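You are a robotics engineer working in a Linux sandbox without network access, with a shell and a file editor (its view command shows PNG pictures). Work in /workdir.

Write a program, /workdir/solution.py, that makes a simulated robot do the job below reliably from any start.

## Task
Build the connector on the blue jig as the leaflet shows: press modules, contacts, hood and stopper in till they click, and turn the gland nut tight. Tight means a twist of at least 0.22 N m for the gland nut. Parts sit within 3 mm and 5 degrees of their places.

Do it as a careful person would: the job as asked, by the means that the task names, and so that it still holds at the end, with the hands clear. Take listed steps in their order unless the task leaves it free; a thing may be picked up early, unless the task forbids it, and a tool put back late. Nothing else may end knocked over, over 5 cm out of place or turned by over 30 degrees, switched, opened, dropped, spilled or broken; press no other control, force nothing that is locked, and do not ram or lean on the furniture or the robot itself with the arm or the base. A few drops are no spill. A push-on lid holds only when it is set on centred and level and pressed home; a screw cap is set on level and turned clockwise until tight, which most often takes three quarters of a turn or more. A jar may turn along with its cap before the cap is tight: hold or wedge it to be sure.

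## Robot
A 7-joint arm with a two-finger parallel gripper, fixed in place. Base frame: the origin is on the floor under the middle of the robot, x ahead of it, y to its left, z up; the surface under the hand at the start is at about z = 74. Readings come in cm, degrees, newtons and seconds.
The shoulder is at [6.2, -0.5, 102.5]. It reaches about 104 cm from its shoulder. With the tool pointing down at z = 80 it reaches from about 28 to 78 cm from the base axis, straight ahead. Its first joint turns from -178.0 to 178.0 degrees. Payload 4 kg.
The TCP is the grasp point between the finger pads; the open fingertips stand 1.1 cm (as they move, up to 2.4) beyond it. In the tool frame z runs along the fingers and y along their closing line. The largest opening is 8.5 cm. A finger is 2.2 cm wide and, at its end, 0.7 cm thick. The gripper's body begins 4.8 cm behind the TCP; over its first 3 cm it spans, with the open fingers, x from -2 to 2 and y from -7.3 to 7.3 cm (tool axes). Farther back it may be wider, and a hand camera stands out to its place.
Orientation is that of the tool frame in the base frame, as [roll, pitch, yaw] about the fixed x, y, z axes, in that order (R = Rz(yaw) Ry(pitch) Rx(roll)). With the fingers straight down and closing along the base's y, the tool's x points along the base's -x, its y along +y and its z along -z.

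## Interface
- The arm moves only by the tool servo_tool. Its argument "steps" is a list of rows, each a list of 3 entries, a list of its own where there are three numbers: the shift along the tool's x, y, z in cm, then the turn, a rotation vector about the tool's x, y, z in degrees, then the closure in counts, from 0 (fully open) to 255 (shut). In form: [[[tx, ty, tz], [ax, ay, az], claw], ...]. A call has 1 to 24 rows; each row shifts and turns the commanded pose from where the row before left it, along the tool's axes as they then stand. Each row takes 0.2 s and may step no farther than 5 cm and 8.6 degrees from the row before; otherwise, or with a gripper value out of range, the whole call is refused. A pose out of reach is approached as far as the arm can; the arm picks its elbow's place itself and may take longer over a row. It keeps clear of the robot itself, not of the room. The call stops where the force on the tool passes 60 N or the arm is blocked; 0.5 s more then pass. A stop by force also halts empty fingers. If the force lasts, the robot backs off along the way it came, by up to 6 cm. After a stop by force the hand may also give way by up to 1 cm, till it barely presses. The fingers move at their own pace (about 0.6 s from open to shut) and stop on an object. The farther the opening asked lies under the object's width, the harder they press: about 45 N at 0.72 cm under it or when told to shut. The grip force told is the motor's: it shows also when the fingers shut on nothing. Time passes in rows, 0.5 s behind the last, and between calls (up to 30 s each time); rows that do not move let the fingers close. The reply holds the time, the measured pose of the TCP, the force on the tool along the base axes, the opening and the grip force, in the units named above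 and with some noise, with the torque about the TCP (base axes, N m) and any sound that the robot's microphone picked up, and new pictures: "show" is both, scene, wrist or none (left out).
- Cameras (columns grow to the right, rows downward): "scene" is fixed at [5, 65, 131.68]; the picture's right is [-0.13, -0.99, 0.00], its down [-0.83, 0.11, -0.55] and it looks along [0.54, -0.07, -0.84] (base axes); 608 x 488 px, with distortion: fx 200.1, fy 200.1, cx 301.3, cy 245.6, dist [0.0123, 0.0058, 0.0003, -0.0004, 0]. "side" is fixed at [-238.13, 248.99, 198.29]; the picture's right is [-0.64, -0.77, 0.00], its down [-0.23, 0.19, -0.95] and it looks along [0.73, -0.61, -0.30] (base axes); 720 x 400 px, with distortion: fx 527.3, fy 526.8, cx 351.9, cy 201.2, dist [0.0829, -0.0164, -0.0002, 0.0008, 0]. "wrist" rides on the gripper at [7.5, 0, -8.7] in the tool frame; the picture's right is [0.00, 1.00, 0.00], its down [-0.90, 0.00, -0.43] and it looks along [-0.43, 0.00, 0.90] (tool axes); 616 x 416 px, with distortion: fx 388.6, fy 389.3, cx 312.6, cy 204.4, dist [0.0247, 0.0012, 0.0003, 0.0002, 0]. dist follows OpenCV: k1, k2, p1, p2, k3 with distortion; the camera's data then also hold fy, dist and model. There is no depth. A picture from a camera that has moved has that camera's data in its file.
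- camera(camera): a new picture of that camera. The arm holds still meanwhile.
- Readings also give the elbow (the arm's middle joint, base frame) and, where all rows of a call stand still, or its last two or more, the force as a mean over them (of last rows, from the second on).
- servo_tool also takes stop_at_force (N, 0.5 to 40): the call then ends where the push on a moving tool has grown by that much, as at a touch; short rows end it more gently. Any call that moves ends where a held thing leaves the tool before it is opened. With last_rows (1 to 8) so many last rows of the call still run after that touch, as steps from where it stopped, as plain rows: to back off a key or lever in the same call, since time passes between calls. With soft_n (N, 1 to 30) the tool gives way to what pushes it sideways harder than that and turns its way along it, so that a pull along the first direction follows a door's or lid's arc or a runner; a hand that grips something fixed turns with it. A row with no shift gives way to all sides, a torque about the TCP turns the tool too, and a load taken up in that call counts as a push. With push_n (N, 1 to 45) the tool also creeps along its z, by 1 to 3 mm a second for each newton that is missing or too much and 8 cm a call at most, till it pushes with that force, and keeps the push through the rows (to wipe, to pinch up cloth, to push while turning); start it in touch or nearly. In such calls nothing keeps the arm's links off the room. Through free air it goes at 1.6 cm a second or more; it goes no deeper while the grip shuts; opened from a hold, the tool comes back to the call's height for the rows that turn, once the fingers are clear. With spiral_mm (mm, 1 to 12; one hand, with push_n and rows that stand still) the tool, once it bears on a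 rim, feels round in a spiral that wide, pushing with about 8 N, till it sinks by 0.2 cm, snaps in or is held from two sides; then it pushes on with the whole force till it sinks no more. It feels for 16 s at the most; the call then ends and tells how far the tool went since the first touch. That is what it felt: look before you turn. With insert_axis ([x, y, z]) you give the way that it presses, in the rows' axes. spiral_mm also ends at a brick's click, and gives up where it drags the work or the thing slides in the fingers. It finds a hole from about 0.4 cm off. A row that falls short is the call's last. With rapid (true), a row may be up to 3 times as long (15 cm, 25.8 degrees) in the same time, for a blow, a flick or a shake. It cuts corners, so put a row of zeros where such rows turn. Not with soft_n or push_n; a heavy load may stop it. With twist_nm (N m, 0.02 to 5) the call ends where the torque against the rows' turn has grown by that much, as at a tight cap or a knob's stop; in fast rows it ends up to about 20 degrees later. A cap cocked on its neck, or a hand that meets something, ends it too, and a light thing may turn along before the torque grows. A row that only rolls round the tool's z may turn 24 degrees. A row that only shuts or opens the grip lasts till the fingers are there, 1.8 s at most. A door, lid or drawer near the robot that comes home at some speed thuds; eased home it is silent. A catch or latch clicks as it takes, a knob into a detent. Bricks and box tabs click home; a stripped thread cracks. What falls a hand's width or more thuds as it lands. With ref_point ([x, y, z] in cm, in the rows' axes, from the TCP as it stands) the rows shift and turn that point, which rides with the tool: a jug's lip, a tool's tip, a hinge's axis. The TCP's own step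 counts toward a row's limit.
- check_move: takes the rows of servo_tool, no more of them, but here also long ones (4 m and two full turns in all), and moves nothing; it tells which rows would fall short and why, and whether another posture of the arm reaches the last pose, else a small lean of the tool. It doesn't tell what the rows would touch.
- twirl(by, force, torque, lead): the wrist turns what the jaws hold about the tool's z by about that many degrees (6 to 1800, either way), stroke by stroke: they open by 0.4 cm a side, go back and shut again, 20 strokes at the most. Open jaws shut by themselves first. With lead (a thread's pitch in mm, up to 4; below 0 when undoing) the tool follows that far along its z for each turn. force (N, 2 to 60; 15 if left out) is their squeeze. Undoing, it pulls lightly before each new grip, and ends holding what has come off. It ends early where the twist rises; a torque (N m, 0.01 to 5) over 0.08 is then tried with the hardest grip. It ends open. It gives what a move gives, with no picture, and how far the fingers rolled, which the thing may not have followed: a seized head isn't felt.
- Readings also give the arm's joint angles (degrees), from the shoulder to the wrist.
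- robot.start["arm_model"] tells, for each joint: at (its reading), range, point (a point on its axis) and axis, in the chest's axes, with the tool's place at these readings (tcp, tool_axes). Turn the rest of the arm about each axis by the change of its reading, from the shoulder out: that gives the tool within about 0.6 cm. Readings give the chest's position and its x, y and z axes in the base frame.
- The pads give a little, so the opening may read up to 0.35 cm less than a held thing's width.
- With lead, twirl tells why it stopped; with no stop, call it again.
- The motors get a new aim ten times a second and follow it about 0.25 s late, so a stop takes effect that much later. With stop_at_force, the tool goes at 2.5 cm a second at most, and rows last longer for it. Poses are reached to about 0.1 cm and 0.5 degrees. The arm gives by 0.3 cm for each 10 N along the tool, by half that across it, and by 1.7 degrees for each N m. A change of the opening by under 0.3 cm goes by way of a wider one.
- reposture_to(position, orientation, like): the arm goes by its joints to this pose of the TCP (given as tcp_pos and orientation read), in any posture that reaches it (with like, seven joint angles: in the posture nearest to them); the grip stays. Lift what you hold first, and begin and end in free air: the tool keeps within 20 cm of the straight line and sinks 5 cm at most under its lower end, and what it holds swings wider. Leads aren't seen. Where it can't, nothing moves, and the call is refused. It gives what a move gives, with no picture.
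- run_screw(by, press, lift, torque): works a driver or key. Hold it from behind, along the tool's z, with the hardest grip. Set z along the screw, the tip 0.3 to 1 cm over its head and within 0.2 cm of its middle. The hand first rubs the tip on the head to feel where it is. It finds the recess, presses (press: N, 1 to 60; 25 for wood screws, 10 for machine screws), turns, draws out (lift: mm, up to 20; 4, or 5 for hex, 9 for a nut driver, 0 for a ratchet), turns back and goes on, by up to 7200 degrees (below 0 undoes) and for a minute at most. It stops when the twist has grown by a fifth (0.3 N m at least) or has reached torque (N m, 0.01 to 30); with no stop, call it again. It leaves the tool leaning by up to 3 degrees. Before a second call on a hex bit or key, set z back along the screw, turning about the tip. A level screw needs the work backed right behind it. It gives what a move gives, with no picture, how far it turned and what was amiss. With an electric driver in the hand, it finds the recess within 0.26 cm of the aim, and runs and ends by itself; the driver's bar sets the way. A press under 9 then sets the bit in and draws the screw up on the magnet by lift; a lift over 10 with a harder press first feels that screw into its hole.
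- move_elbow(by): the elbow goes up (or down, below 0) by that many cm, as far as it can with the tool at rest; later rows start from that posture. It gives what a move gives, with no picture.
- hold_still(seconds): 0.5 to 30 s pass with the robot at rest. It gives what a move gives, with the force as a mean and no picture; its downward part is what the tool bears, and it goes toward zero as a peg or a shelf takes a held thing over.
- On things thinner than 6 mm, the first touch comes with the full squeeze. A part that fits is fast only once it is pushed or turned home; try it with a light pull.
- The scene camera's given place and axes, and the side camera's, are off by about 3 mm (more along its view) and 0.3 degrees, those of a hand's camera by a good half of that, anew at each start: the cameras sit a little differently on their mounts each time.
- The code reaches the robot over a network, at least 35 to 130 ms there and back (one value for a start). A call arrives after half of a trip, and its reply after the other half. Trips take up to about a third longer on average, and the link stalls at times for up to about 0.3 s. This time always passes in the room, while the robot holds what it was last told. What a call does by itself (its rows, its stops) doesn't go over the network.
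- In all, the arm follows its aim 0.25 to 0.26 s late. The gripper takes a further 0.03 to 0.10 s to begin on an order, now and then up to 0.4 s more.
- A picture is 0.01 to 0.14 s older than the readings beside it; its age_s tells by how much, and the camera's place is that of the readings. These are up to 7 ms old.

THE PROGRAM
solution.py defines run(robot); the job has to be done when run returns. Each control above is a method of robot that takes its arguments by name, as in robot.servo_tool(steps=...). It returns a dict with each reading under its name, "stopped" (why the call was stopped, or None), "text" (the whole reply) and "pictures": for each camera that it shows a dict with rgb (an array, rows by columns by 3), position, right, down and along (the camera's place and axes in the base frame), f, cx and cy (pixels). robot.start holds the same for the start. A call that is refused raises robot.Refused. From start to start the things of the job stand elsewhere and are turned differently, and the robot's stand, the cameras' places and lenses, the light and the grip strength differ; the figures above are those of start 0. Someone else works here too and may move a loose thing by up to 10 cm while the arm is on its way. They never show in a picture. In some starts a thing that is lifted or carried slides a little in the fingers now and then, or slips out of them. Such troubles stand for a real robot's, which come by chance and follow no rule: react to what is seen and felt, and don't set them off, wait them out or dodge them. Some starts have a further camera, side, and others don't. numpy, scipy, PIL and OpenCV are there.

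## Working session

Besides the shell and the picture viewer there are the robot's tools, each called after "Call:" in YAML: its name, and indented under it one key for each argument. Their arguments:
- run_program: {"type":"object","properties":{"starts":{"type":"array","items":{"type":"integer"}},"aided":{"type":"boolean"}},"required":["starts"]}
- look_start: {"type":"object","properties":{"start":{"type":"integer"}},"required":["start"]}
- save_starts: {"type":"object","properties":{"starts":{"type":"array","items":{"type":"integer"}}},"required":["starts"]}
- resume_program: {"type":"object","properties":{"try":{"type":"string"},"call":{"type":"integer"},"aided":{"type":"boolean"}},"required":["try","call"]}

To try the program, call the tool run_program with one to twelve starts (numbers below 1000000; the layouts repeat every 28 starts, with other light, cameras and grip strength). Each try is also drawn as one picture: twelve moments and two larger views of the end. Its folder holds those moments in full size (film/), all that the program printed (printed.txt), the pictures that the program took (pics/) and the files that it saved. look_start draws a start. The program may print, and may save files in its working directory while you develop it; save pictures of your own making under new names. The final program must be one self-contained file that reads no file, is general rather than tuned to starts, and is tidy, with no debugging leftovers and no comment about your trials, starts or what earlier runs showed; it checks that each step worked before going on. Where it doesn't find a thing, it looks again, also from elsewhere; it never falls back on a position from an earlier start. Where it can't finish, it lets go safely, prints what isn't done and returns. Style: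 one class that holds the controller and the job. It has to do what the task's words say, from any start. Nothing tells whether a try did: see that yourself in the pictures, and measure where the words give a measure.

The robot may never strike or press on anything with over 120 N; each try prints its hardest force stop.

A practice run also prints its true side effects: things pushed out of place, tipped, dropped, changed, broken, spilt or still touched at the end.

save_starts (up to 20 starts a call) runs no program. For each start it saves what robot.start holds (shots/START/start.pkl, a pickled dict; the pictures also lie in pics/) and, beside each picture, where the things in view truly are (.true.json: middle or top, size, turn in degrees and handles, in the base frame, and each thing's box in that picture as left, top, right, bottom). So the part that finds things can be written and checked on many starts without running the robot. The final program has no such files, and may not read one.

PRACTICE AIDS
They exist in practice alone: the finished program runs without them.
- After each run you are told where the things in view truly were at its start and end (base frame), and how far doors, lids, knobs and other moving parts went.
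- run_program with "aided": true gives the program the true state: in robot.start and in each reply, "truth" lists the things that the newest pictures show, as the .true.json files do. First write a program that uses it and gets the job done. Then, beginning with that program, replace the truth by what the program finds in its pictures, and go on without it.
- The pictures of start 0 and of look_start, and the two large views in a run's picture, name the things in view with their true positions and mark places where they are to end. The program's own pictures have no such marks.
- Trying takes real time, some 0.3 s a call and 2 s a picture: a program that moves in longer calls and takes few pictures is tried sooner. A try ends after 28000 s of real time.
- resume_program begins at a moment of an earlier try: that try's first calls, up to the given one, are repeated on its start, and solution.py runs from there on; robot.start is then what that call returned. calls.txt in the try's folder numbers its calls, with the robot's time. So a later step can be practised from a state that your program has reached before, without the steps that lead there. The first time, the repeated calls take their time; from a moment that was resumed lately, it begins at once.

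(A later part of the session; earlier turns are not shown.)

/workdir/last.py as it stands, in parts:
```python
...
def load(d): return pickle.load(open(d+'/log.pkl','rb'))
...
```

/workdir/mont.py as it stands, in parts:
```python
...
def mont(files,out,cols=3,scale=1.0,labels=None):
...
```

Call:
run_program:
  starts: [132,133,134,135,136,137,138,139,140,141,142,143]

```text
start 132: the program ran to its end; ended at 780 s after 417 calls; force stops 0; side effects: none; picture: runs/049_start132/film.png
truly, at the start (base frame, cm): connector jig middle [22.5, 28.8, 75.4], turned 134.0 degrees; connector housing middle [53.3, 11.9, 78.1], turned -48.0 degrees; housing gasket middle [46.9, 6.1, 76.5], turned -48.0 degrees; orange module middle [14.5, 68.3, 79.0], turned -43.0 degrees; white module middle [6.9, 75.4, 79.0], turned -43.0 degrees; blue module middle [15.3, 60.3, 79.0], turned 42.0 degrees; green module middle [10.7, 71.8, 79.0], turned -43.0 degrees; connector hood middle [64.6, 25.6, 78.7], turned -5.0 degrees; gland nut middle [9.1, 66.3, 78.0], turned -43.0 degrees; gland stopper middle [21.8, 48.1, 75.3], turned -125.0 degrees; connector leaflet middle [40.1, 47.9, 87.3], turned -43.0 degrees; connector parts block middle [7.3, 64.4, 75.6], turned -43.0 degrees
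truly, at the end (base frame, cm): connector jig middle [22.5, 28.9, 75.4], turned 134.0 degrees; connector housing middle [22.5, 28.9, 77.3], turned 134.0 degrees; housing gasket middle [22.5, 28.9, 78.1], turned 134.0 degrees; orange module middle [25.8, 25.5, 78.3], turned -46.0 degrees; white module middle [23.6, 27.8, 78.3], turned -46.0 degrees; blue module middle [21.4, 30.0, 78.3], turned 134.0 degrees; green module middle [19.2, 32.3, 78.3], turned -46.0 degrees; connector hood middle [22.5, 28.9, 82.5], turned 134.0 degrees; gland nut middle [22.5, 28.9, 86.8], turned -87.0 degrees; gland stopper middle [22.5, 28.9, 87.9], turned -132.0 degrees; connector leaflet middle [40.1, 47.9, 87.3], turned -43.0 degrees
The connector is built.

start 133: the program ran to its end; ended at 785 s after 407 calls; force stops 0; side effects: none; picture: runs/049_start133/film.png
truly, at the start (base frame, cm): connector jig middle [42.6, 8.6, 75.4], turned 179.0 degrees; connector housing middle [54.9, -30.2, 78.1], turned -97.0 degrees; housing gasket middle [46.4, -29.2, 76.5], turned -97.0 degrees; rubber grommet middle [53.3, 47.8, 78.0], turned -84.0 degrees; orange module middle [59.5, 38.0, 79.0], turned -84.0 degrees; power contact middle [42.9, 46.7, 76.7], turned -84.0 degrees; power contact middle [48.1, 47.2, 76.7], turned -84.0 degrees; white module middle [58.4, 48.3, 79.0], turned -84.0 degrees; power contact middle [43.5, 41.5, 76.7], turned -84.0 degrees; power contact middle [48.6, 42.1, 76.7], turned -84.0 degrees; blue module middle [56.5, 32.6, 79.0], turned -33.0 degrees; power contact middle [44.0, 36.3, 76.7], turned -84.0 degrees; power contact middle [49.2, 36.9, 76.7], turned -84.0 degrees; green module middle [59.0, 43.2, 79.0], turned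 -84.0 degrees; power contact middle [44.6, 31.2, 76.7], turned -84.0 degrees; power contact middle [49.7, 31.7, 76.7], turned -84.0 degrees
truly, at the end (base frame, cm): connector jig middle [42.6, 8.6, 75.4], turned 179.0 degrees; connector housing middle [42.6, 8.6, 77.3], turned 179.0 degrees; housing gasket middle [42.7, 8.6, 78.1], turned 0.0 degrees; orange module middle [47.4, 8.6, 78.3], turned 179.0 degrees; white module middle [44.2, 8.6, 78.3], turned 179.0 degrees; blue module middle [41.1, 8.6, 78.3], turned 180.0 degrees; green module middle [37.9, 8.7, 78.3], turned 179.0 degrees; connector hood middle [42.6, 8.6, 82.5], turned -1.0 degrees; gland nut middle [42.6, 8.6, 86.8], turned -127.0 degrees; gland stopper middle [42.6, 8.6, 87.9], turned 3.0 degrees; connector leaflet middle [65.9, 5.1, 87.3], turned -88.0 degrees; connector parts block middle [51.4, 39.7, 75.6], turned -84.0 degrees
The connector is built.

start 134: the program ran to its end; ended at 976 s after 490 calls; force stops 0; side effects: none; picture: runs/049_start134/film.png
truly, at the start (base frame, cm): connector jig middle [45.7, 13.9, 75.4], turned 85.0 degrees; connector housing middle [44.4, -24.9, 78.1], turned -82.0 degrees; housing gasket middle [35.9, -26.1, 76.5], turned -82.0 degrees; rubber grommet middle [47.4, 53.5, 78.0], turned -79.0 degrees; orange module middle [52.5, 43.0, 79.0], turned -82.0 degrees; power contact middle [37.2, 51.6, 76.7], turned -79.0 degrees; power contact middle [42.3, 52.5, 76.7], turned -79.0 degrees; white module middle [52.5, 54.5, 79.0], turned -79.0 degrees; power contact middle [38.2, 46.4, 76.7], turned -79.0 degrees; power contact middle [43.3, 47.4, 76.7], turned -79.0 degrees; blue module middle [55.5, 39.1, 79.0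], turned -79.0 degrees; power contact middle [39.2, 41.3, 76.7], turned -79.0 degrees; power contact middle [44.3, 42.3, 76.7], turned -79.0 degrees; green module middle [53.5, 49.4, 79.0], turned -79.0 degrees; power contact middle [40.1, 36.2, 76.7], turned -79.0 degrees; power contact middle [45.2, 37.2, 76.7], turned -79.0 degrees
truly, at the end (base frame, cm): connector jig middle [45.7, 13.9, 75.4], turned 85.0 degrees; connector housing middle [45.7, 13.9, 77.3], turned 85.0 degrees; housing gasket middle [45.7, 13.9, 78.1], turned 86.0 degrees; orange module middle [45.3, 9.2, 78.3], turned -95.0 degrees; white module middle [45.6, 12.4, 78.3], turned -94.0 degrees; blue module middle [45.8, 15.5, 78.3], turned -95.0 degrees; green module middle [46.1, 18.7, 78.3], turned -94.0 degrees; connector hood middle [45.7, 13.9, 82.5], turned 85.0 degrees; gland nut middle [45.7, 13.9, 86.8], turned 148.0 degrees; gland stopper middle [45.7, 13.9, 87.9], turned -111.0 degrees; connector leaflet middle [61.9, 10.0, 87.3], turned -90.0 degrees; connector parts block middle [46.3, 45.3, 75.6], turned -79.0 degrees
Trouble: stopped on the way: stopped in row 13: the held thing left the tool; the commanded pose is now the measured one
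Trouble: the contact 0 has left the fingers
The connector is built.

start 135: the program ran to its end; ended at 926 s after 450 calls; force stops 0; side effects: none; picture: runs/049_start135/film.png
truly, at the start (base frame, cm): connector jig middle [40.4, 22.1, 75.4], turned -148.0 degrees; connector housing middle [63.9, 7.4, 78.1], turned -37.0 degrees; housing gasket middle [58.8, 0.5, 76.5], turned -37.0 degrees; rubber grommet middle [18.7, 71.6, 78.0], turned -54.0 degrees; orange module middle [29.0, 66.3, 79.0], turned -54.0 degrees; power contact middle [10.3, 65.4, 76.7], turned -54.0 degrees; power contact middle [14.5, 68.5, 76.7], turned -54.0 degrees; white module middle [22.8, 74.6, 79.0], turned -54.0 degrees; power contact middle [13.4, 61.2, 76.7], turned -54.0 degrees; power contact middle [17.6, 64.3, 76.7], turned -54.0 degrees; blue module middle [32.1, 62.1, 79.0], turned -54.0 degrees; power contact middle [16.5, 57.0, 76.7], turned -54.0 degrees; power contact middle [20.6, 60.1, 76.7], turned -54.0 degrees; green module middle [25.9, 70.5, 79.0], turned -54.0 degrees; power contact middle [19.5, 52.8, 76.7], turned -54.0 degrees; power contact middle [23.7, 55.9, 76.7], turned -54.0 degrees
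truly, at the end (base frame, cm): connector jig middle [40.4, 22.2, 75.4], turned -148.0 degrees; connector housing middle [40.4, 22.2, 77.3], turned -148.0 degrees; housing gasket middle [40.5, 22.2, 78.1], turned 32.0 degrees; connector hood middle [40.4, 22.2, 82.5], turned -148.0 degrees; gland nut middle [40.4, 22.2, 86.8], turned -112.0 degrees; gland stopper middle [40.4, 22.2, 87.9], turned -167.0 degrees; connector leaflet middle [50.8, 43.7, 87.3], turned -45.0 degrees; connector shell rest middle [63.9, 7.4, 75.1], turned -37.0 degrees
Trouble: the contact 6 has left the fingers
The connector is built.

start 136: the program ran to its end; ended at 807 s after 435 calls; force stops 0; side effects: none; picture: runs/049_start136/film.png
truly, at the start (base frame, cm): connector jig middle [37.5, -6.8, 75.4], turned 57.0 degrees; connector housing middle [45.5, -37.5, 78.1], turned -90.0 degrees; housing gasket middle [36.9, -37.5, 76.5], turned -90.0 degrees; orange module middle [54.8, 25.7, 79.0], turned -91.0 degrees; white module middle [54.9, 36.1, 79.0], turned -91.0 degrees; blue module middle [51.2, 20.1, 79.0], turned 9.0 degrees; green module middle [54.8, 30.9, 79.0], turned -91.0 degrees; connector hood middle [64.1, -37.6, 78.0], turned 122.0 degrees; gland nut middle [49.6, 28.3, 78.0], turned -91.0 degrees; connector shell rest middle [45.5, -37.5, 75.1], turned -90.0 degrees; connector leaflet middle [61.9, -5.0, 87.3], turned -90.0 degrees
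truly, at the end (base frame, cm): connector jig middle [37.5, -6.8, 75.4], turned 57.0 degrees; connector housing middle [37.5, -6.8, 77.3], turned 57.0 degrees; housing gasket middle [37.5, -6.8, 78.1], turned 57.0 degrees; orange module middle [35.0, -10.8, 78.3], turned -123.0 degrees; white module middle [36.7, -8.1, 78.3], turned -123.0 degrees; blue module middle [38.4, -5.5, 78.3], turned 57.0 degrees; green module middle [40.1, -2.9, 78.3], turned -123.0 degrees; connector hood middle [37.5, -6.8, 82.5], turned -123.0 degrees; gland nut middle [37.5, -6.8, 86.8], turned -152.0 degrees; gland stopper middle [37.5, -6.8, 87.9], turned -29.0 degrees; connector leaflet middle [61.9, -5.0, 87.3], turned -90.0 degrees; connector shell rest middle [45.5, -37.5, 75.1], turned -90.0 degrees
The connector is built.

start 137: the program ran to its end; ended at 788 s after 396 calls; force stops 0; side effects: none; picture: runs/049_start137/film.png
truly, at the start (base frame, cm): connector jig middle [31.5, 38.5, 75.4], turned -45.0 degrees; connector housing middle [60.8, 18.5, 78.1], turned -53.0 degrees; housing gasket middle [53.9, 13.3, 76.5], turned -53.0 degrees; orange module middle [19.3, 70.3, 79.0], turned -48.0 degrees; white module middle [12.4, 78.1, 79.0], turned -48.0 degrees; blue module middle [22.8, 66.4, 79.0], turned -48.0 degrees; green module middle [15.9, 74.2, 79.0], turned -48.0 degrees; connector hood middle [67.7, 23.6, 80.2], turned -53.0 degrees; gland nut middle [13.7, 68.8, 78.0], turned -48.0 degrees; connector leaflet middle [43.9, 51.1, 87.3], turned -45.0 degrees; connector shell rest middle [60.8, 18.5, 75.1], turned -53.0 degrees
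truly, at the end (base frame, cm): connector jig middle [31.5, 38.6, 75.4], turned -45.0 degrees; connector housing middle [31.5, 38.5, 77.3], turned -45.0 degrees; housing gasket middle [31.5, 38.6, 78.1], turned 135.0 degrees; orange module middle [28.1, 41.9, 78.3], turned -45.0 degrees; white module middle [30.4, 39.7, 78.3], turned -45.0 degrees; blue module middle [32.6, 37.4, 78.3], turned -44.0 degrees; green module middle [34.8, 35.2, 78.3], turned -45.0 degrees; connector hood middle [31.5, 38.5, 82.5], turned 135.0 degrees; gland nut middle [31.5, 38.5, 86.8], turned -91.0 degrees; gland stopper middle [31.5, 38.5, 87.9], turned 24.0 degrees; connector leaflet middle [43.9, 51.1, 87.3], turned -45.0 degrees; connector parts block middle [11.7, 67.0, 75.6], turned -48.0 degrees
The connector is built.

start 138: the program ran to its end; ended at 886 s after 444 calls; force stops 0; side effects: none; picture: runs/049_start138/film.png
truly, at the start (base frame, cm): connector jig middle [34.2, 36.2, 75.4], turned -163.0 degrees; connector housing middle [64.6, 10.6, 78.1], turned -48.0 degrees; housing gasket middle [58.3, 4.8, 76.5], turned -48.0 degrees; orange module middle [24.6, 60.2, 79.0], turned -52.0 degrees; white module middle [18.2, 68.3, 79.0], turned -52.0 degrees; blue module middle [27.8, 56.1, 79.0], turned -52.0 degrees; green module middle [17.9, 61.2, 79.0], turned -69.0 degrees; connector hood middle [48.4, 22.1, 78.0], turned -15.0 degrees; gland nut middle [19.9, 55.7, 78.0], turned -152.0 degrees; connector leaflet middle [54.4, 47.3, 87.3], turned -45.0 degrees; connector parts block middle [16.9, 57.4, 75.6], turned -52.0 degrees
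truly, at the end (base frame, cm): connector jig middle [34.2, 36.3, 75.4], turned -167.0 degrees; connector housing middle [34.2, 36.3, 77.3], turned -167.0 degrees; housing gasket middle [34.3, 36.3, 78.1], turned 13.0 degrees; orange module middle [38.8, 37.4, 78.3], turned -166.0 degrees; white module middle [35.8, 36.7, 78.3], turned -167.0 degrees; blue module middle [32.7, 36.0, 78.3], turned -167.0 degrees; green module middle [29.6, 35.2, 78.3], turned -167.0 degrees; connector hood middle [34.2, 36.3, 82.5], turned 14.0 degrees; gland nut middle [34.2, 36.3, 86.8], turned 180.0 degrees; gland stopper middle [34.2, 36.3, 87.9], turned -178.0 degrees; connector leaflet middle [54.4, 47.3, 87.3], turned -45.0 degrees; connector parts block middle [16.9, 57.3, 75.6], turned -52.0 degrees
Trouble: the housing does not go in
Trouble: stopped on the way: stopped in row 6: the held thing left the tool; the commanded pose is now the measured one
The connector is built.

start 139: the program ran to its end; ended at 813 s after 416 calls; force stops 0; side effects: none; picture: runs/049_start139/film.png
truly, at the start (base frame, cm): connector jig middle [40.5, 37.3, 75.4], turned 141.0 degrees; connector housing middle [74.2, 12.7, 78.1], turned -44.0 degrees; housing gasket middle [68.2, 6.6, 76.5], turned -44.0 degrees; rubber grommet middle [21.4, 66.2, 78.0], turned -41.0 degrees; orange module middle [32.7, 63.3, 79.0], turned -41.0 degrees; power contact middle [14.6, 58.3, 76.7], turned -41.0 degrees; power contact middle [18.0, 62.3, 76.7], turned -41.0 degrees; white module middle [24.8, 70.1, 79.0], turned -41.0 degrees; power contact middle [18.6, 54.9, 76.7], turned -41.0 degrees; power contact middle [22.0, 58.9, 76.7], turned -41.0 degrees;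 blue module middle [36.6, 59.9, 79.0], turned -41.0 degrees; power contact middle [22.5, 51.5, 76.7], turned -41.0 degrees; power contact middle [25.9, 55.5, 76.7], turned -41.0 degrees; green module middle [28.8, 66.7, 79.0], turned -41.0 degrees; power contact middle [26.4, 48.1, 76.7], turned -41.0 degrees; power contact middle [29.8, 52.1, 76.7], turned -41.0 degrees
truly, at the end (base frame, cm): connector jig middle [40.5, 37.3, 75.4], turned 141.0 degrees; connector housing middle [40.5, 37.3, 77.3], turned 141.0 degrees; housing gasket middle [40.6, 37.3, 78.1], turned -39.0 degrees; orange module middle [44.2, 34.3, 78.3], turned 141.0 degrees; white module middle [41.8, 36.3, 78.3], turned 141.0 degrees; blue module middle [39.3, 38.3, 78.3], turned 141.0 degrees; green module middle [36.9, 40.3, 78.3], turned -39.0 degrees; connector hood middle [40.5, 37.3, 82.5], turned 141.0 degrees; gland nut middle [40.5, 37.3, 86.8], turned -79.0 degrees; gland stopper middle [40.5, 37.3, 87.9], turned 129.0 degrees; connector leaflet middle [61.4, 47.3, 87.3], turned -45.0 degrees; connector parts block middle [25.8, 59.1, 75.6], turned -41.0 degrees
The connector is built.

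start 140: the program ran to its end; ended at 827 s after 415 calls; force stops 0; side effects: none; picture: runs/049_start140/film.png
truly, at the start (base frame, cm): connector jig middle [26.9, 32.9, 75.4], turned 102.0 degrees; connector housing middle [67.9, 18.7, 78.1], turned -35.0 degrees; housing gasket middle [62.9, 11.7, 76.5], turned -35.0 degrees; rubber grommet middle [6.6, 64.7, 78.0], turned -43.0 degrees; orange module middle [17.7, 61.3, 79.0], turned -43.0 degrees; white module middle [10.2, 68.5, 79.0], turned -43.0 degrees; blue module middle [21.5, 57.8, 79.0], turned -43.0 degrees; power contact middle [10.6, 53.8, 76.7], turned -43.0 degrees; green module middle [13.9, 64.9, 79.0], turned -43.0 degrees; power contact middle [10.8, 46.4, 76.7], turned -43.0 degrees; power contact middle [14.4, 50.2, 76.7], turned -43.0 degrees; connector hood middle [72.9, 25.8, 80.2], turned -35.0 degrees; gland nut middle [12.6, 57.9, 78.0], turned -166.0 degrees; gland stopper middle [3.8, 71.0, 75.3], turned -142.0 degrees; connector leaflet middle [47.3, 47.3, 87.3], turned -45.0 degrees; connector parts block middle [10.5, 57.5, 75.6], turned -43.0 degrees
truly, at the end (base frame, cm): connector jig middle [27.0, 32.9, 75.4], turned 102.0 degrees; connector housing middle [27.0, 32.9, 77.3], turned 103.0 degrees; housing gasket middle [26.9, 32.9, 78.1], turned 103.0 degrees; white module middle [27.3, 31.4, 78.3], turned -77.0 degrees; blue module middle [26.6, 34.5, 78.3], turned -78.0 degrees; green module middle [25.9, 37.5, 78.3], turned -77.0 degrees; connector hood middle [27.0, 32.9, 82.5], turned 103.0 degrees; gland nut middle [27.0, 32.9, 86.8], turned 148.0 degrees; gland stopper middle [27.0, 32.9, 87.9], turned -177.0 degrees; connector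 leaflet middle [47.3, 47.3, 87.3], turned -45.0 degrees; connector parts block middle [10.5, 57.4, 75.6], turned -43.0 degrees
Trouble: no way to hold the gasket
The connector is built.

start 141: the program ran to its end; ended at 763 s after 416 calls; force stops 0; side effects: none; picture: runs/049_start141/film.png
truly, at the start (base frame, cm): connector jig middle [25.8, 29.8, 75.4], turned -22.0 degrees; connector housing middle [60.7, 1.2, 78.1], turned -43.0 degrees; housing gasket middle [54.9, -5.1, 76.5], turned -43.0 degrees; orange module middle [18.3, 48.3, 79.0], turned 12.0 degrees; white module middle [12.7, 62.6, 79.0], turned -45.0 degrees; blue module middle [20.9, 55.8, 79.0], turned -135.0 degrees; green module middle [16.4, 59.0, 79.0], turned -45.0 degrees; connector hood middle [66.6, 7.5, 80.2], turned -43.0 degrees; gland nut middle [14.6, 53.5, 78.0], turned -45.0 degrees; connector leaflet middle [46.2, 39.0, 87.3], turned -44.0 degrees; connector shell rest middle [60.7, 1.2, 75.1], turned -43.0 degrees
truly, at the end (base frame, cm): connector jig middle [25.8, 29.8, 75.4], turned -22.0 degrees; connector housing middle [25.8, 29.8, 77.3], turned -22.0 degrees; housing gasket middle [25.9, 29.8, 78.1], turned -22.0 degrees; orange module middle [21.4, 31.6, 78.3], turned -22.0 degrees; white module middle [24.3, 30.4, 78.3], turned 158.0 degrees; blue module middle [27.3, 29.2, 78.3], turned 158.0 degrees; green module middle [30.2, 28.0, 78.3], turned 158.0 degrees; connector hood middle [25.8, 29.8, 82.5], turned -22.0 degrees; gland nut middle [25.8, 29.8, 86.8], turned -81.0 degrees; gland stopper middle [25.8, 29.8, 87.9], turned 36.0 degrees; connector leaflet middle [46.2, 39.0, 87.3], turned -44.0 degrees; connector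 parts block middle [12.7, 51.6, 75.6], turned -45.0 degrees
The connector is built.

start 142: the program ran to its end; ended at 822 s after 426 calls; force stops 0; side effects: none; picture: runs/049_start142/film.png
truly, at the start (base frame, cm): connector jig middle [30.6, 32.9, 75.4], turned 18.0 degrees; connector housing middle [72.2, 8.5, 78.1], turned -36.0 degrees; housing gasket middle [67.2, 1.6, 76.5], turned -36.0 degrees; rubber grommet middle [21.1, 66.4, 78.0], turned -49.0 degrees; orange module middle [29.0, 65.6, 79.0], turned -89.0 degrees; power contact middle [13.3, 59.5, 76.7], turned -49.0 degrees; power contact middle [17.2, 63.0, 76.7], turned -49.0 degrees; white module middle [25.0, 69.8, 79.0], turned -49.0 degrees; power contact middle [16.7, 55.6, 76.7], turned -49.0 degrees; power contact middle [20.6, 59.0, 76.7], turned -49.0 degrees; blue module middle [35.3, 58.1, 79.0], turned -49.0 degrees; power contact middle [20.1, 51.7, 76.7], turned -49.0 degrees; power contact middle [24.0, 55.1, 76.7], turned -49.0 degrees; green module middle [28.4, 55.5, 79.0], turned -135.0 degrees; power contact middle [23.5, 47.8, 76.7], turned -49.0 degrees; power contact middle [27.5, 51.2, 76.7], turned -49.0 degrees
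truly, at the end (base frame, cm): connector jig middle [30.6, 33.0, 75.4], turned 18.0 degrees; connector housing middle [30.6, 33.0, 77.3], turned 18.0 degrees; housing gasket middle [30.5, 33.0, 78.1], turned 18.0 degrees; orange module middle [26.1, 31.5, 78.3], turned -162.0 degrees; white module middle [29.1, 32.5, 78.3], turned -162.0 degrees; blue module middle [32.1, 33.5, 78.3], turned -162.0 degrees; green module middle [35.1, 34.5, 78.3], turned -161.0 degrees; connector hood middle [30.6, 33.0, 82.5], turned 18.0 degrees; gland nut middle [30.6, 33.0, 86.8], turned -89.0 degrees; gland stopper middle [30.6, 33.0, 87.9], turned -172.0 degrees; connector leaflet middle [54.4, 40.2, 87.3], turned -45.0 degrees; connector parts block middle [24.2, 58.8, 75.6], turned -49.0 degrees
The connector is built.

start 143: the program ran to its end; ended at 823 s after 431 calls; force stops 0; side effects: none; picture: runs/049_start143/film.png
truly, at the start (base frame, cm): connector jig middle [44.8, 32.4, 75.4], turned -97.0 degrees; connector housing middle [60.9, 18.6, 76.5], turned 22.0 degrees; housing gasket middle [68.3, 5.3, 76.5], turned -47.0 degrees; orange module middle [34.2, 65.0, 79.0], turned -45.0 degrees; white module middle [26.8, 72.4, 79.0], turned -45.0 degrees; blue module middle [37.9, 61.4, 79.0], turned -45.0 degrees; green module middle [30.5, 68.7, 79.0], turned -45.0 degrees; connector hood middle [80.9, 17.0, 80.2], turned -47.0 degrees; gland nut middle [28.7, 63.2, 78.0], turned -45.0 degrees; connector leaflet middle [61.4, 47.3, 87.3], turned -45.0 degrees; connector shell rest middle [74.6, 11.1, 75.1], turned -47.0 degrees
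truly, at the end (base frame, cm): connector jig middle [44.8, 32.5, 75.4], turned -97.0 degrees; connector housing middle [44.8, 32.5, 77.3], turned -97.0 degrees; housing gasket middle [44.8, 32.5, 78.1], turned 83.0 degrees; orange module middle [45.3, 37.2, 78.3], turned -97.0 degrees; white module middle [45.0, 34.0, 78.3], turned -97.0 degrees; blue module middle [44.6, 30.9, 78.3], turned -97.0 degrees; green module middle [44.2, 27.8, 78.3], turned -97.0 degrees; connector hood middle [44.8, 32.5, 82.5], turned 83.0 degrees; gland nut middle [44.8, 32.5, 86.8], turned -95.0 degrees; gland stopper middle [44.8, 32.5, 87.9], turned -120.0 degrees; connector leaflet middle [61.4, 47.3, 87.3], turned -45.0 degrees; connector parts block middle [26.8, 61.2, 75.6], turned -45.0 degrees
The connector is built.
```

View /workdir/runs/049_start138/film.png

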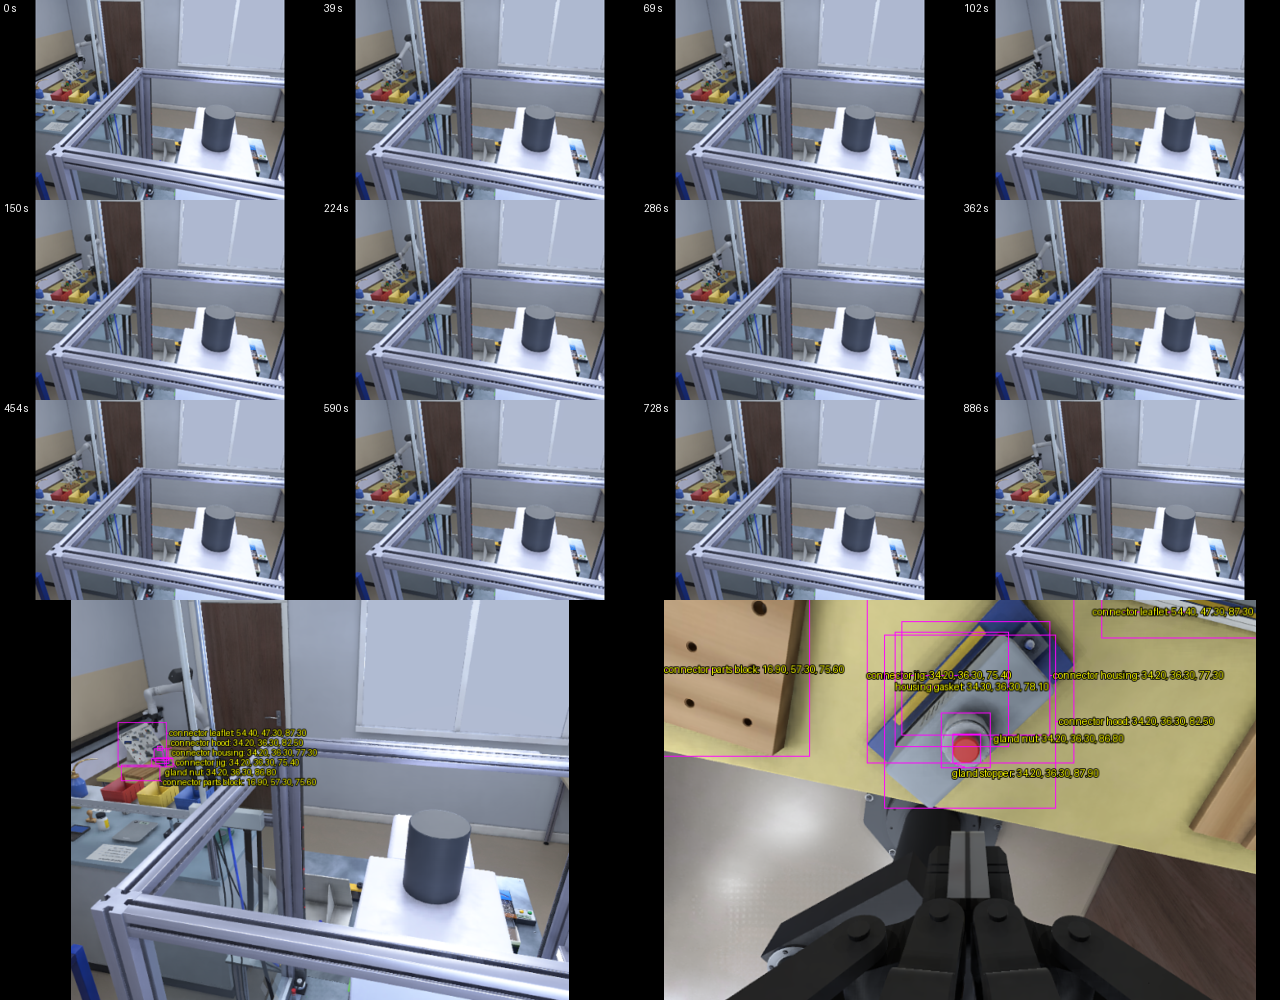

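```bash
cd /workdir && sed -n 1,90p runs/049_start138/calls.txt | cut -c1-170; cat rp.py; cat mont.py
```

```text
1 1.0 s servo_tool
2 8.4 s reposture_to
3 8.4 s camera
4 10.4 s reposture_to
5 10.5 s camera
6 11.8 s reposture_to
7 11.9 s camera
8 15.4 s reposture_to
9 15.5 s camera
10 17.5 s reposture_to
11 17.6 s camera
12 33.9 s servo_tool
13 34.0 s camera
14 39.5 s servo_tool
15 44.8 s servo_tool
16 45.8 s servo_tool
17 48.0 s move_elbow
18 48.0 s camera
19 53.5 s servo_tool
20 56.8 s servo_tool
21 57.0 s camera
22 60.8 s servo_tool
23 60.9 s camera
24 69.1 s servo_tool
25 71.5 s servo_tool
26 74.7 s move_elbow
27 74.7 s camera
28 80.1 s servo_tool
29 81.1 s servo_tool
30 81.2 s camera
31 86.5 s servo_tool
32 88.1 s move_elbow
33 88.2 s camera
34 90.5 s servo_tool
35 93.3 s servo_tool
36 94.7 s servo_tool
37 96.0 s servo_tool
38 101.5 s servo_tool
39 103.3 s servo_tool
40 103.4 s camera
41 105.2 s servo_tool
42 105.3 s camera
43 107.2 s servo_tool
44 107.3 s camera
45 108.5 s servo_tool
46 109.5 s servo_tool
47 110.8 s servo_tool
48 112.0 s servo_tool
49 129.1 s servo_tool
50 130.4 s servo_tool
51 132.2 s servo_tool
52 133.5 s servo_tool
53 133.6 s camera
54 135.5 s servo_tool
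55 135.6 s camera
56 137.5 s servo_tool
57 138.7 s servo_tool
58 140.4 s servo_tool
59 144.5 s servo_tool
60 144.6 s camera
61 150.2 s servo_tool
62 153.2 s servo_tool
63 155.2 s move_elbow
64 155.3 s camera
65 158.9 s servo_tool
66 159.0 s camera
67 162.2 s servo_tool
68 162.2 s camera
69 183.4 s servo_tool
70 183.4 s camera
71 187.2 s servo_tool
72 187.3 s camera
73 191.6 s servo_tool
74 191.7 s camera
75 211.7 s servo_tool
76 211.8 s camera
77 214.1 s servo_tool
78 217.7 s servo_tool
79 219.2 s servo_tool
80 220.3 s servo_tool
81 222.1 s servo_tool
82 222.2 s camera
83 224.1 s servo_tool
84 224.3 s camera
85 226.1 s servo_tool
86 226.2 s camera
87 227.4 s servo_tool
88 228.4 s servo_tool
89 231.4 s servo_tool
90 232.7 s servo_tool
"""offline replay of the pictures of a final run"""
import json,glob,pickle,os,sys,time
from lib import *
np.set_printoptions(legacy="1.25",suppress=True,precision=2)
class R:
    class Refused(Exception): pass
class Replay(ConnectorBuilder):
    def __init__(s,run):
        n=int(run.split('start')[1]); r=R(); p=f'shots/{n}/start.pkl'
        r.start=pickle.load(open(p if os.path.exists(p) else f'shots/{n%28}/start.pkl','rb'))
        s.D=f'runs/{run}/pics/'; s.ids=sorted(int(os.path.basename(f)[:-10]) for f in glob.glob(s.D+'*_wrist.png'))[1:]; s.k=0
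        super().__init__(r)
    def view(s,n,opening=8.53):
        j=json.load(open(s.D+f'{n:03d}_wrist.json')); j['rgb']=cv2.imread(s.D+f'{n:03d}_wrist.png')[...,::-1].copy()
        E=shift(*j['position']); E[:3,:3]=np.array([j['right'],j['down'],j['along']]).T
        s.tool=E@inverse(CAMERA); s.reading={**s.reading,'grip_width':opening}
        return s.view_of(j)
    def snap(s):
        s.k+=1; return s.view(s.ids[s.k-1])
    def send(s,poses,**o): s.tool=poses[-1]
    def travel(s,goal): s.tool=goal
    def overlook(s,a): return s.snap()
    def stock(s):
        f='tmp/stock_'+s.D.split('/')[1]+'.pkl'; keys=('mount','balance','table_z','table','table_size')
        if os.path.exists(f):
            d,th=pickle.load(open(f,'rb')); s.__dict__.update(d); s.things={n:SimpleNamespace(kind=KINDS[n],pose=p,score=1) for n,p in th.items()}; s.note_room()
        else:
            s.take_stock(); pickle.dump(({k:getattr(s,k) for k in keys},{n:t.pose for n,t in s.things.items()}),open(f,'wb'))
    def draw(s,v,names,col=(0,0,255)):
        im=v.picture['rgb'][...,::-1].copy()
        for n in names:
            t=s.things[n]
            for p in s.project(v,np.r_[skin(t.kind),flanks(t.kind)]@t.pose[:3,:3].T+t.pose[:3,3]): cv2.circle(im,tuple(np.int32(p)),1,col,-1)
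        return im
def desc(pose,kind): return f"c {carry(pose,UP*top(kind)/2)} z {pose[:3,2]} x {pose[:3,0]}"
import sys,cv2,numpy as np
def mont(files,out,cols=3,scale=1.0,labels=None):
    ims=[cv2.imread(f) if isinstance(f,str) else f for f in files]
    h=max(i.shape[0] for i in ims); w=max(i.shape[1] for i in ims)
    rows=(len(ims)+cols-1)//cols
    M=np.zeros((rows*h,cols*w,3),np.uint8)
    for k,i in enumerate(ims):
        i=i.copy()
        if labels: cv2.putText(i,str(labels[k]),(5,20),0,0.7,(0,0,255),2)
        M[k//cols*h:k//cols*h+i.shape[0],k%cols*w:k%cols*w+i.shape[1]]=i
    if scale!=1: M=cv2.resize(M,None,fx=scale,fy=scale,interpolation=cv2.INTER_AREA if scale<1 else cv2.INTER_CUBIC)
    cv2.imwrite(out,M)
if __name__=='__main__':
    mont(sys.argv[4:],sys.argv[1],int(sys.argv[2]),float(sys.argv[3]),[f.split('/')[-1][:12] for f in sys.argv[4:]])
```

```bash
cd /workdir && ls runs/049_start138/pics | grep wrist.png | head -30 | tr '\n' ' '; python mont.py tmp/a.png 3 0.68 $(ls runs/049_start138/pics/*_wrist.png | sed -n '11,19p')
```

```text
000_wrist.png 004_wrist.png 006_wrist.png 008_wrist.png 011_wrist.png 013_wrist.png 016_wrist.png 023_wrist.png 027_wrist.png 030_wrist.png 036_wrist.png 040_wrist.png 044_wrist.png 053_wrist.png 055_wrist.png 058_wrist.png 068_wrist.png 070_wrist.png 076_wrist.png 081_wrist.png 084_wrist.png 086_wrist.png 089_wrist.png 091_wrist.png 093_wrist.png 096_wrist.png 102_wrist.png 105_wrist.png 107_wrist.png 114_wrist.png 
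```

View /workdir/tmp/a.png

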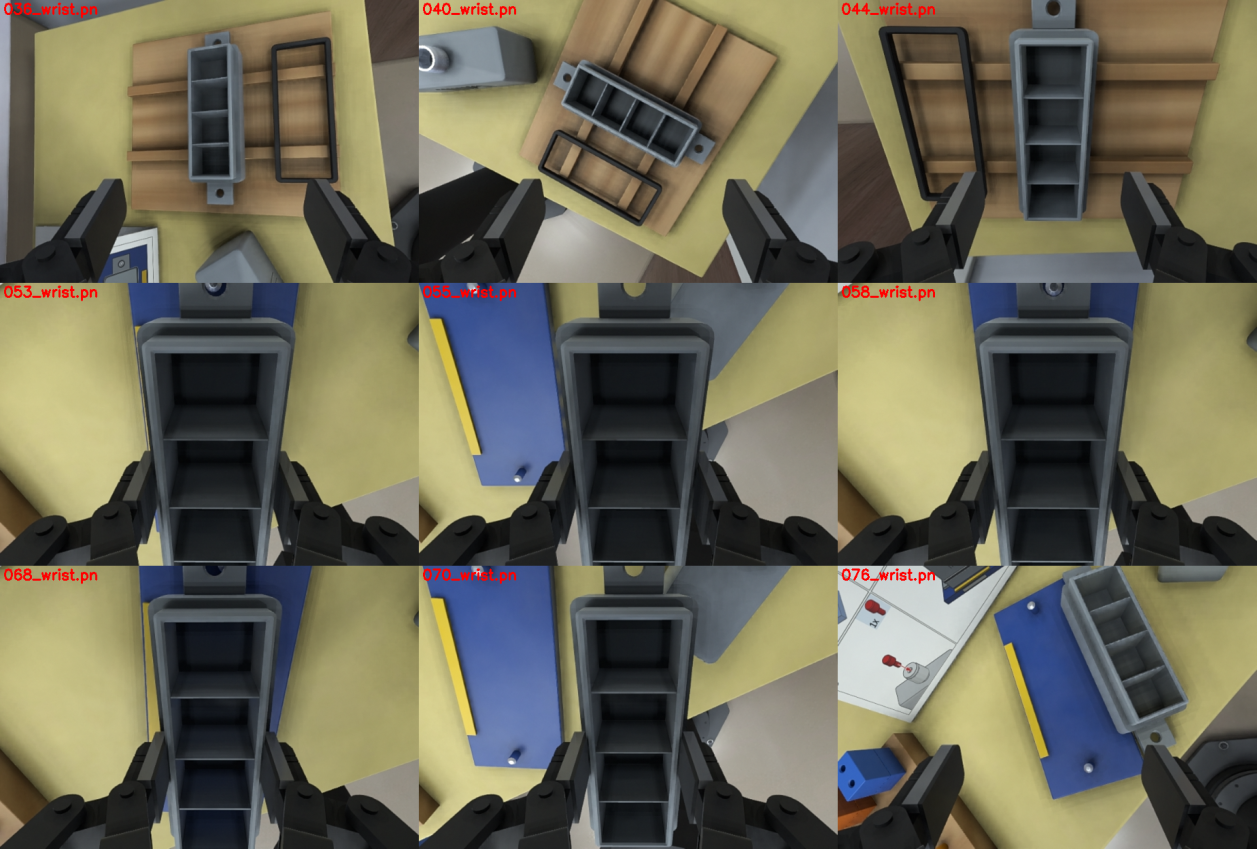

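```bash
cd /workdir && cat > pre.py <<'EOF'
import sys,glob,json,re,cv2,numpy as np
from mont import mont
run=sys.argv[1]; jig=eval(sys.argv[2]); ims=[];lab=[]
for s,(x,y) in jig.items():
    fs=sorted(glob.glob(f'runs/{run}_start{s}/pics/*_wrist.png'),key=lambda f:int(f.split('/')[-1][:-10]))
    best=None
    for k,f in enumerate(fs):
        j=json.load(open(f[:-4]+'.json')); d=np.array([x,y,80.5])-j['position']
        z=d@j['along']
        if z<5: continue
        u,v=j['cx']+j['f']*(d@j['right'])/z,j['cy']+j['f']*(d@j['down'])/z
        if not(0<u<616 and 0<v<416): continue
        im=cv2.imread(f); h=cv2.cvtColor(im,cv2.COLOR_BGR2HSV)
        g=((h[...,0]>55)&(h[...,0]<85)&(h[...,1]>90)).sum(); o=((h[...,0]>5)&(h[...,0]<17)&(h[...,1]>170)).sum()
        if g>900 and o>900 and z<30: best=(im,u,v,f,len(fs)-k)
    im,u,v,f,n=best; a=int(np.clip(u-150,0,316)); ims.append(im[:,a:a+300]); lab.append(f'{s} -{n}')
mont(ims,'tmp/a.png',6,0.72,lab)
EOF
python pre.py 049 "{132:(22.5,28.9),133:(42.6,8.6),134:(45.7,13.9),135:(40.4,22.2),136:(37.5,-6.8),137:(31.5,38.6),138:(34.2,36.3),139:(40.5,37.3),140:(27,32.9),141:(25.8,29.8),142:(30.6,33),143:(44.8,32.5)}"
```

```text
(no output)
```

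View /workdir/tmp/a.png

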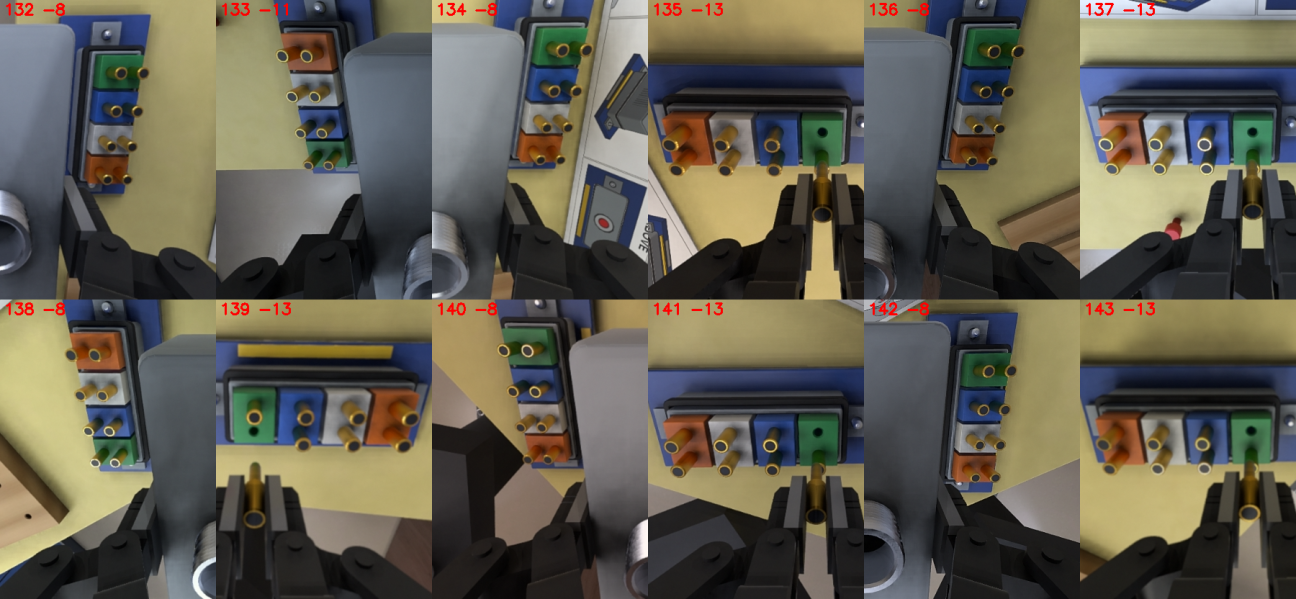

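```bash
cd /workdir && python - <<'EOF'
import glob,cv2
from mont import mont
ims=[];lab=[]
def fs(s): return sorted(glob.glob(f'runs/049_start{s}/pics/*_wrist.png'),key=lambda f:int(f.split('/')[-1][:-10]))
for s in (135,137,139,141,143):
    ims.append(fs(s)[-8]); lab.append(s)
for k in range(15,22): ims.append(fs(140)[k]); lab.append(f'140 {k}')
mont(ims,'tmp/a.png',4,0.52,lab)
EOF
```

```text
(no output)
```

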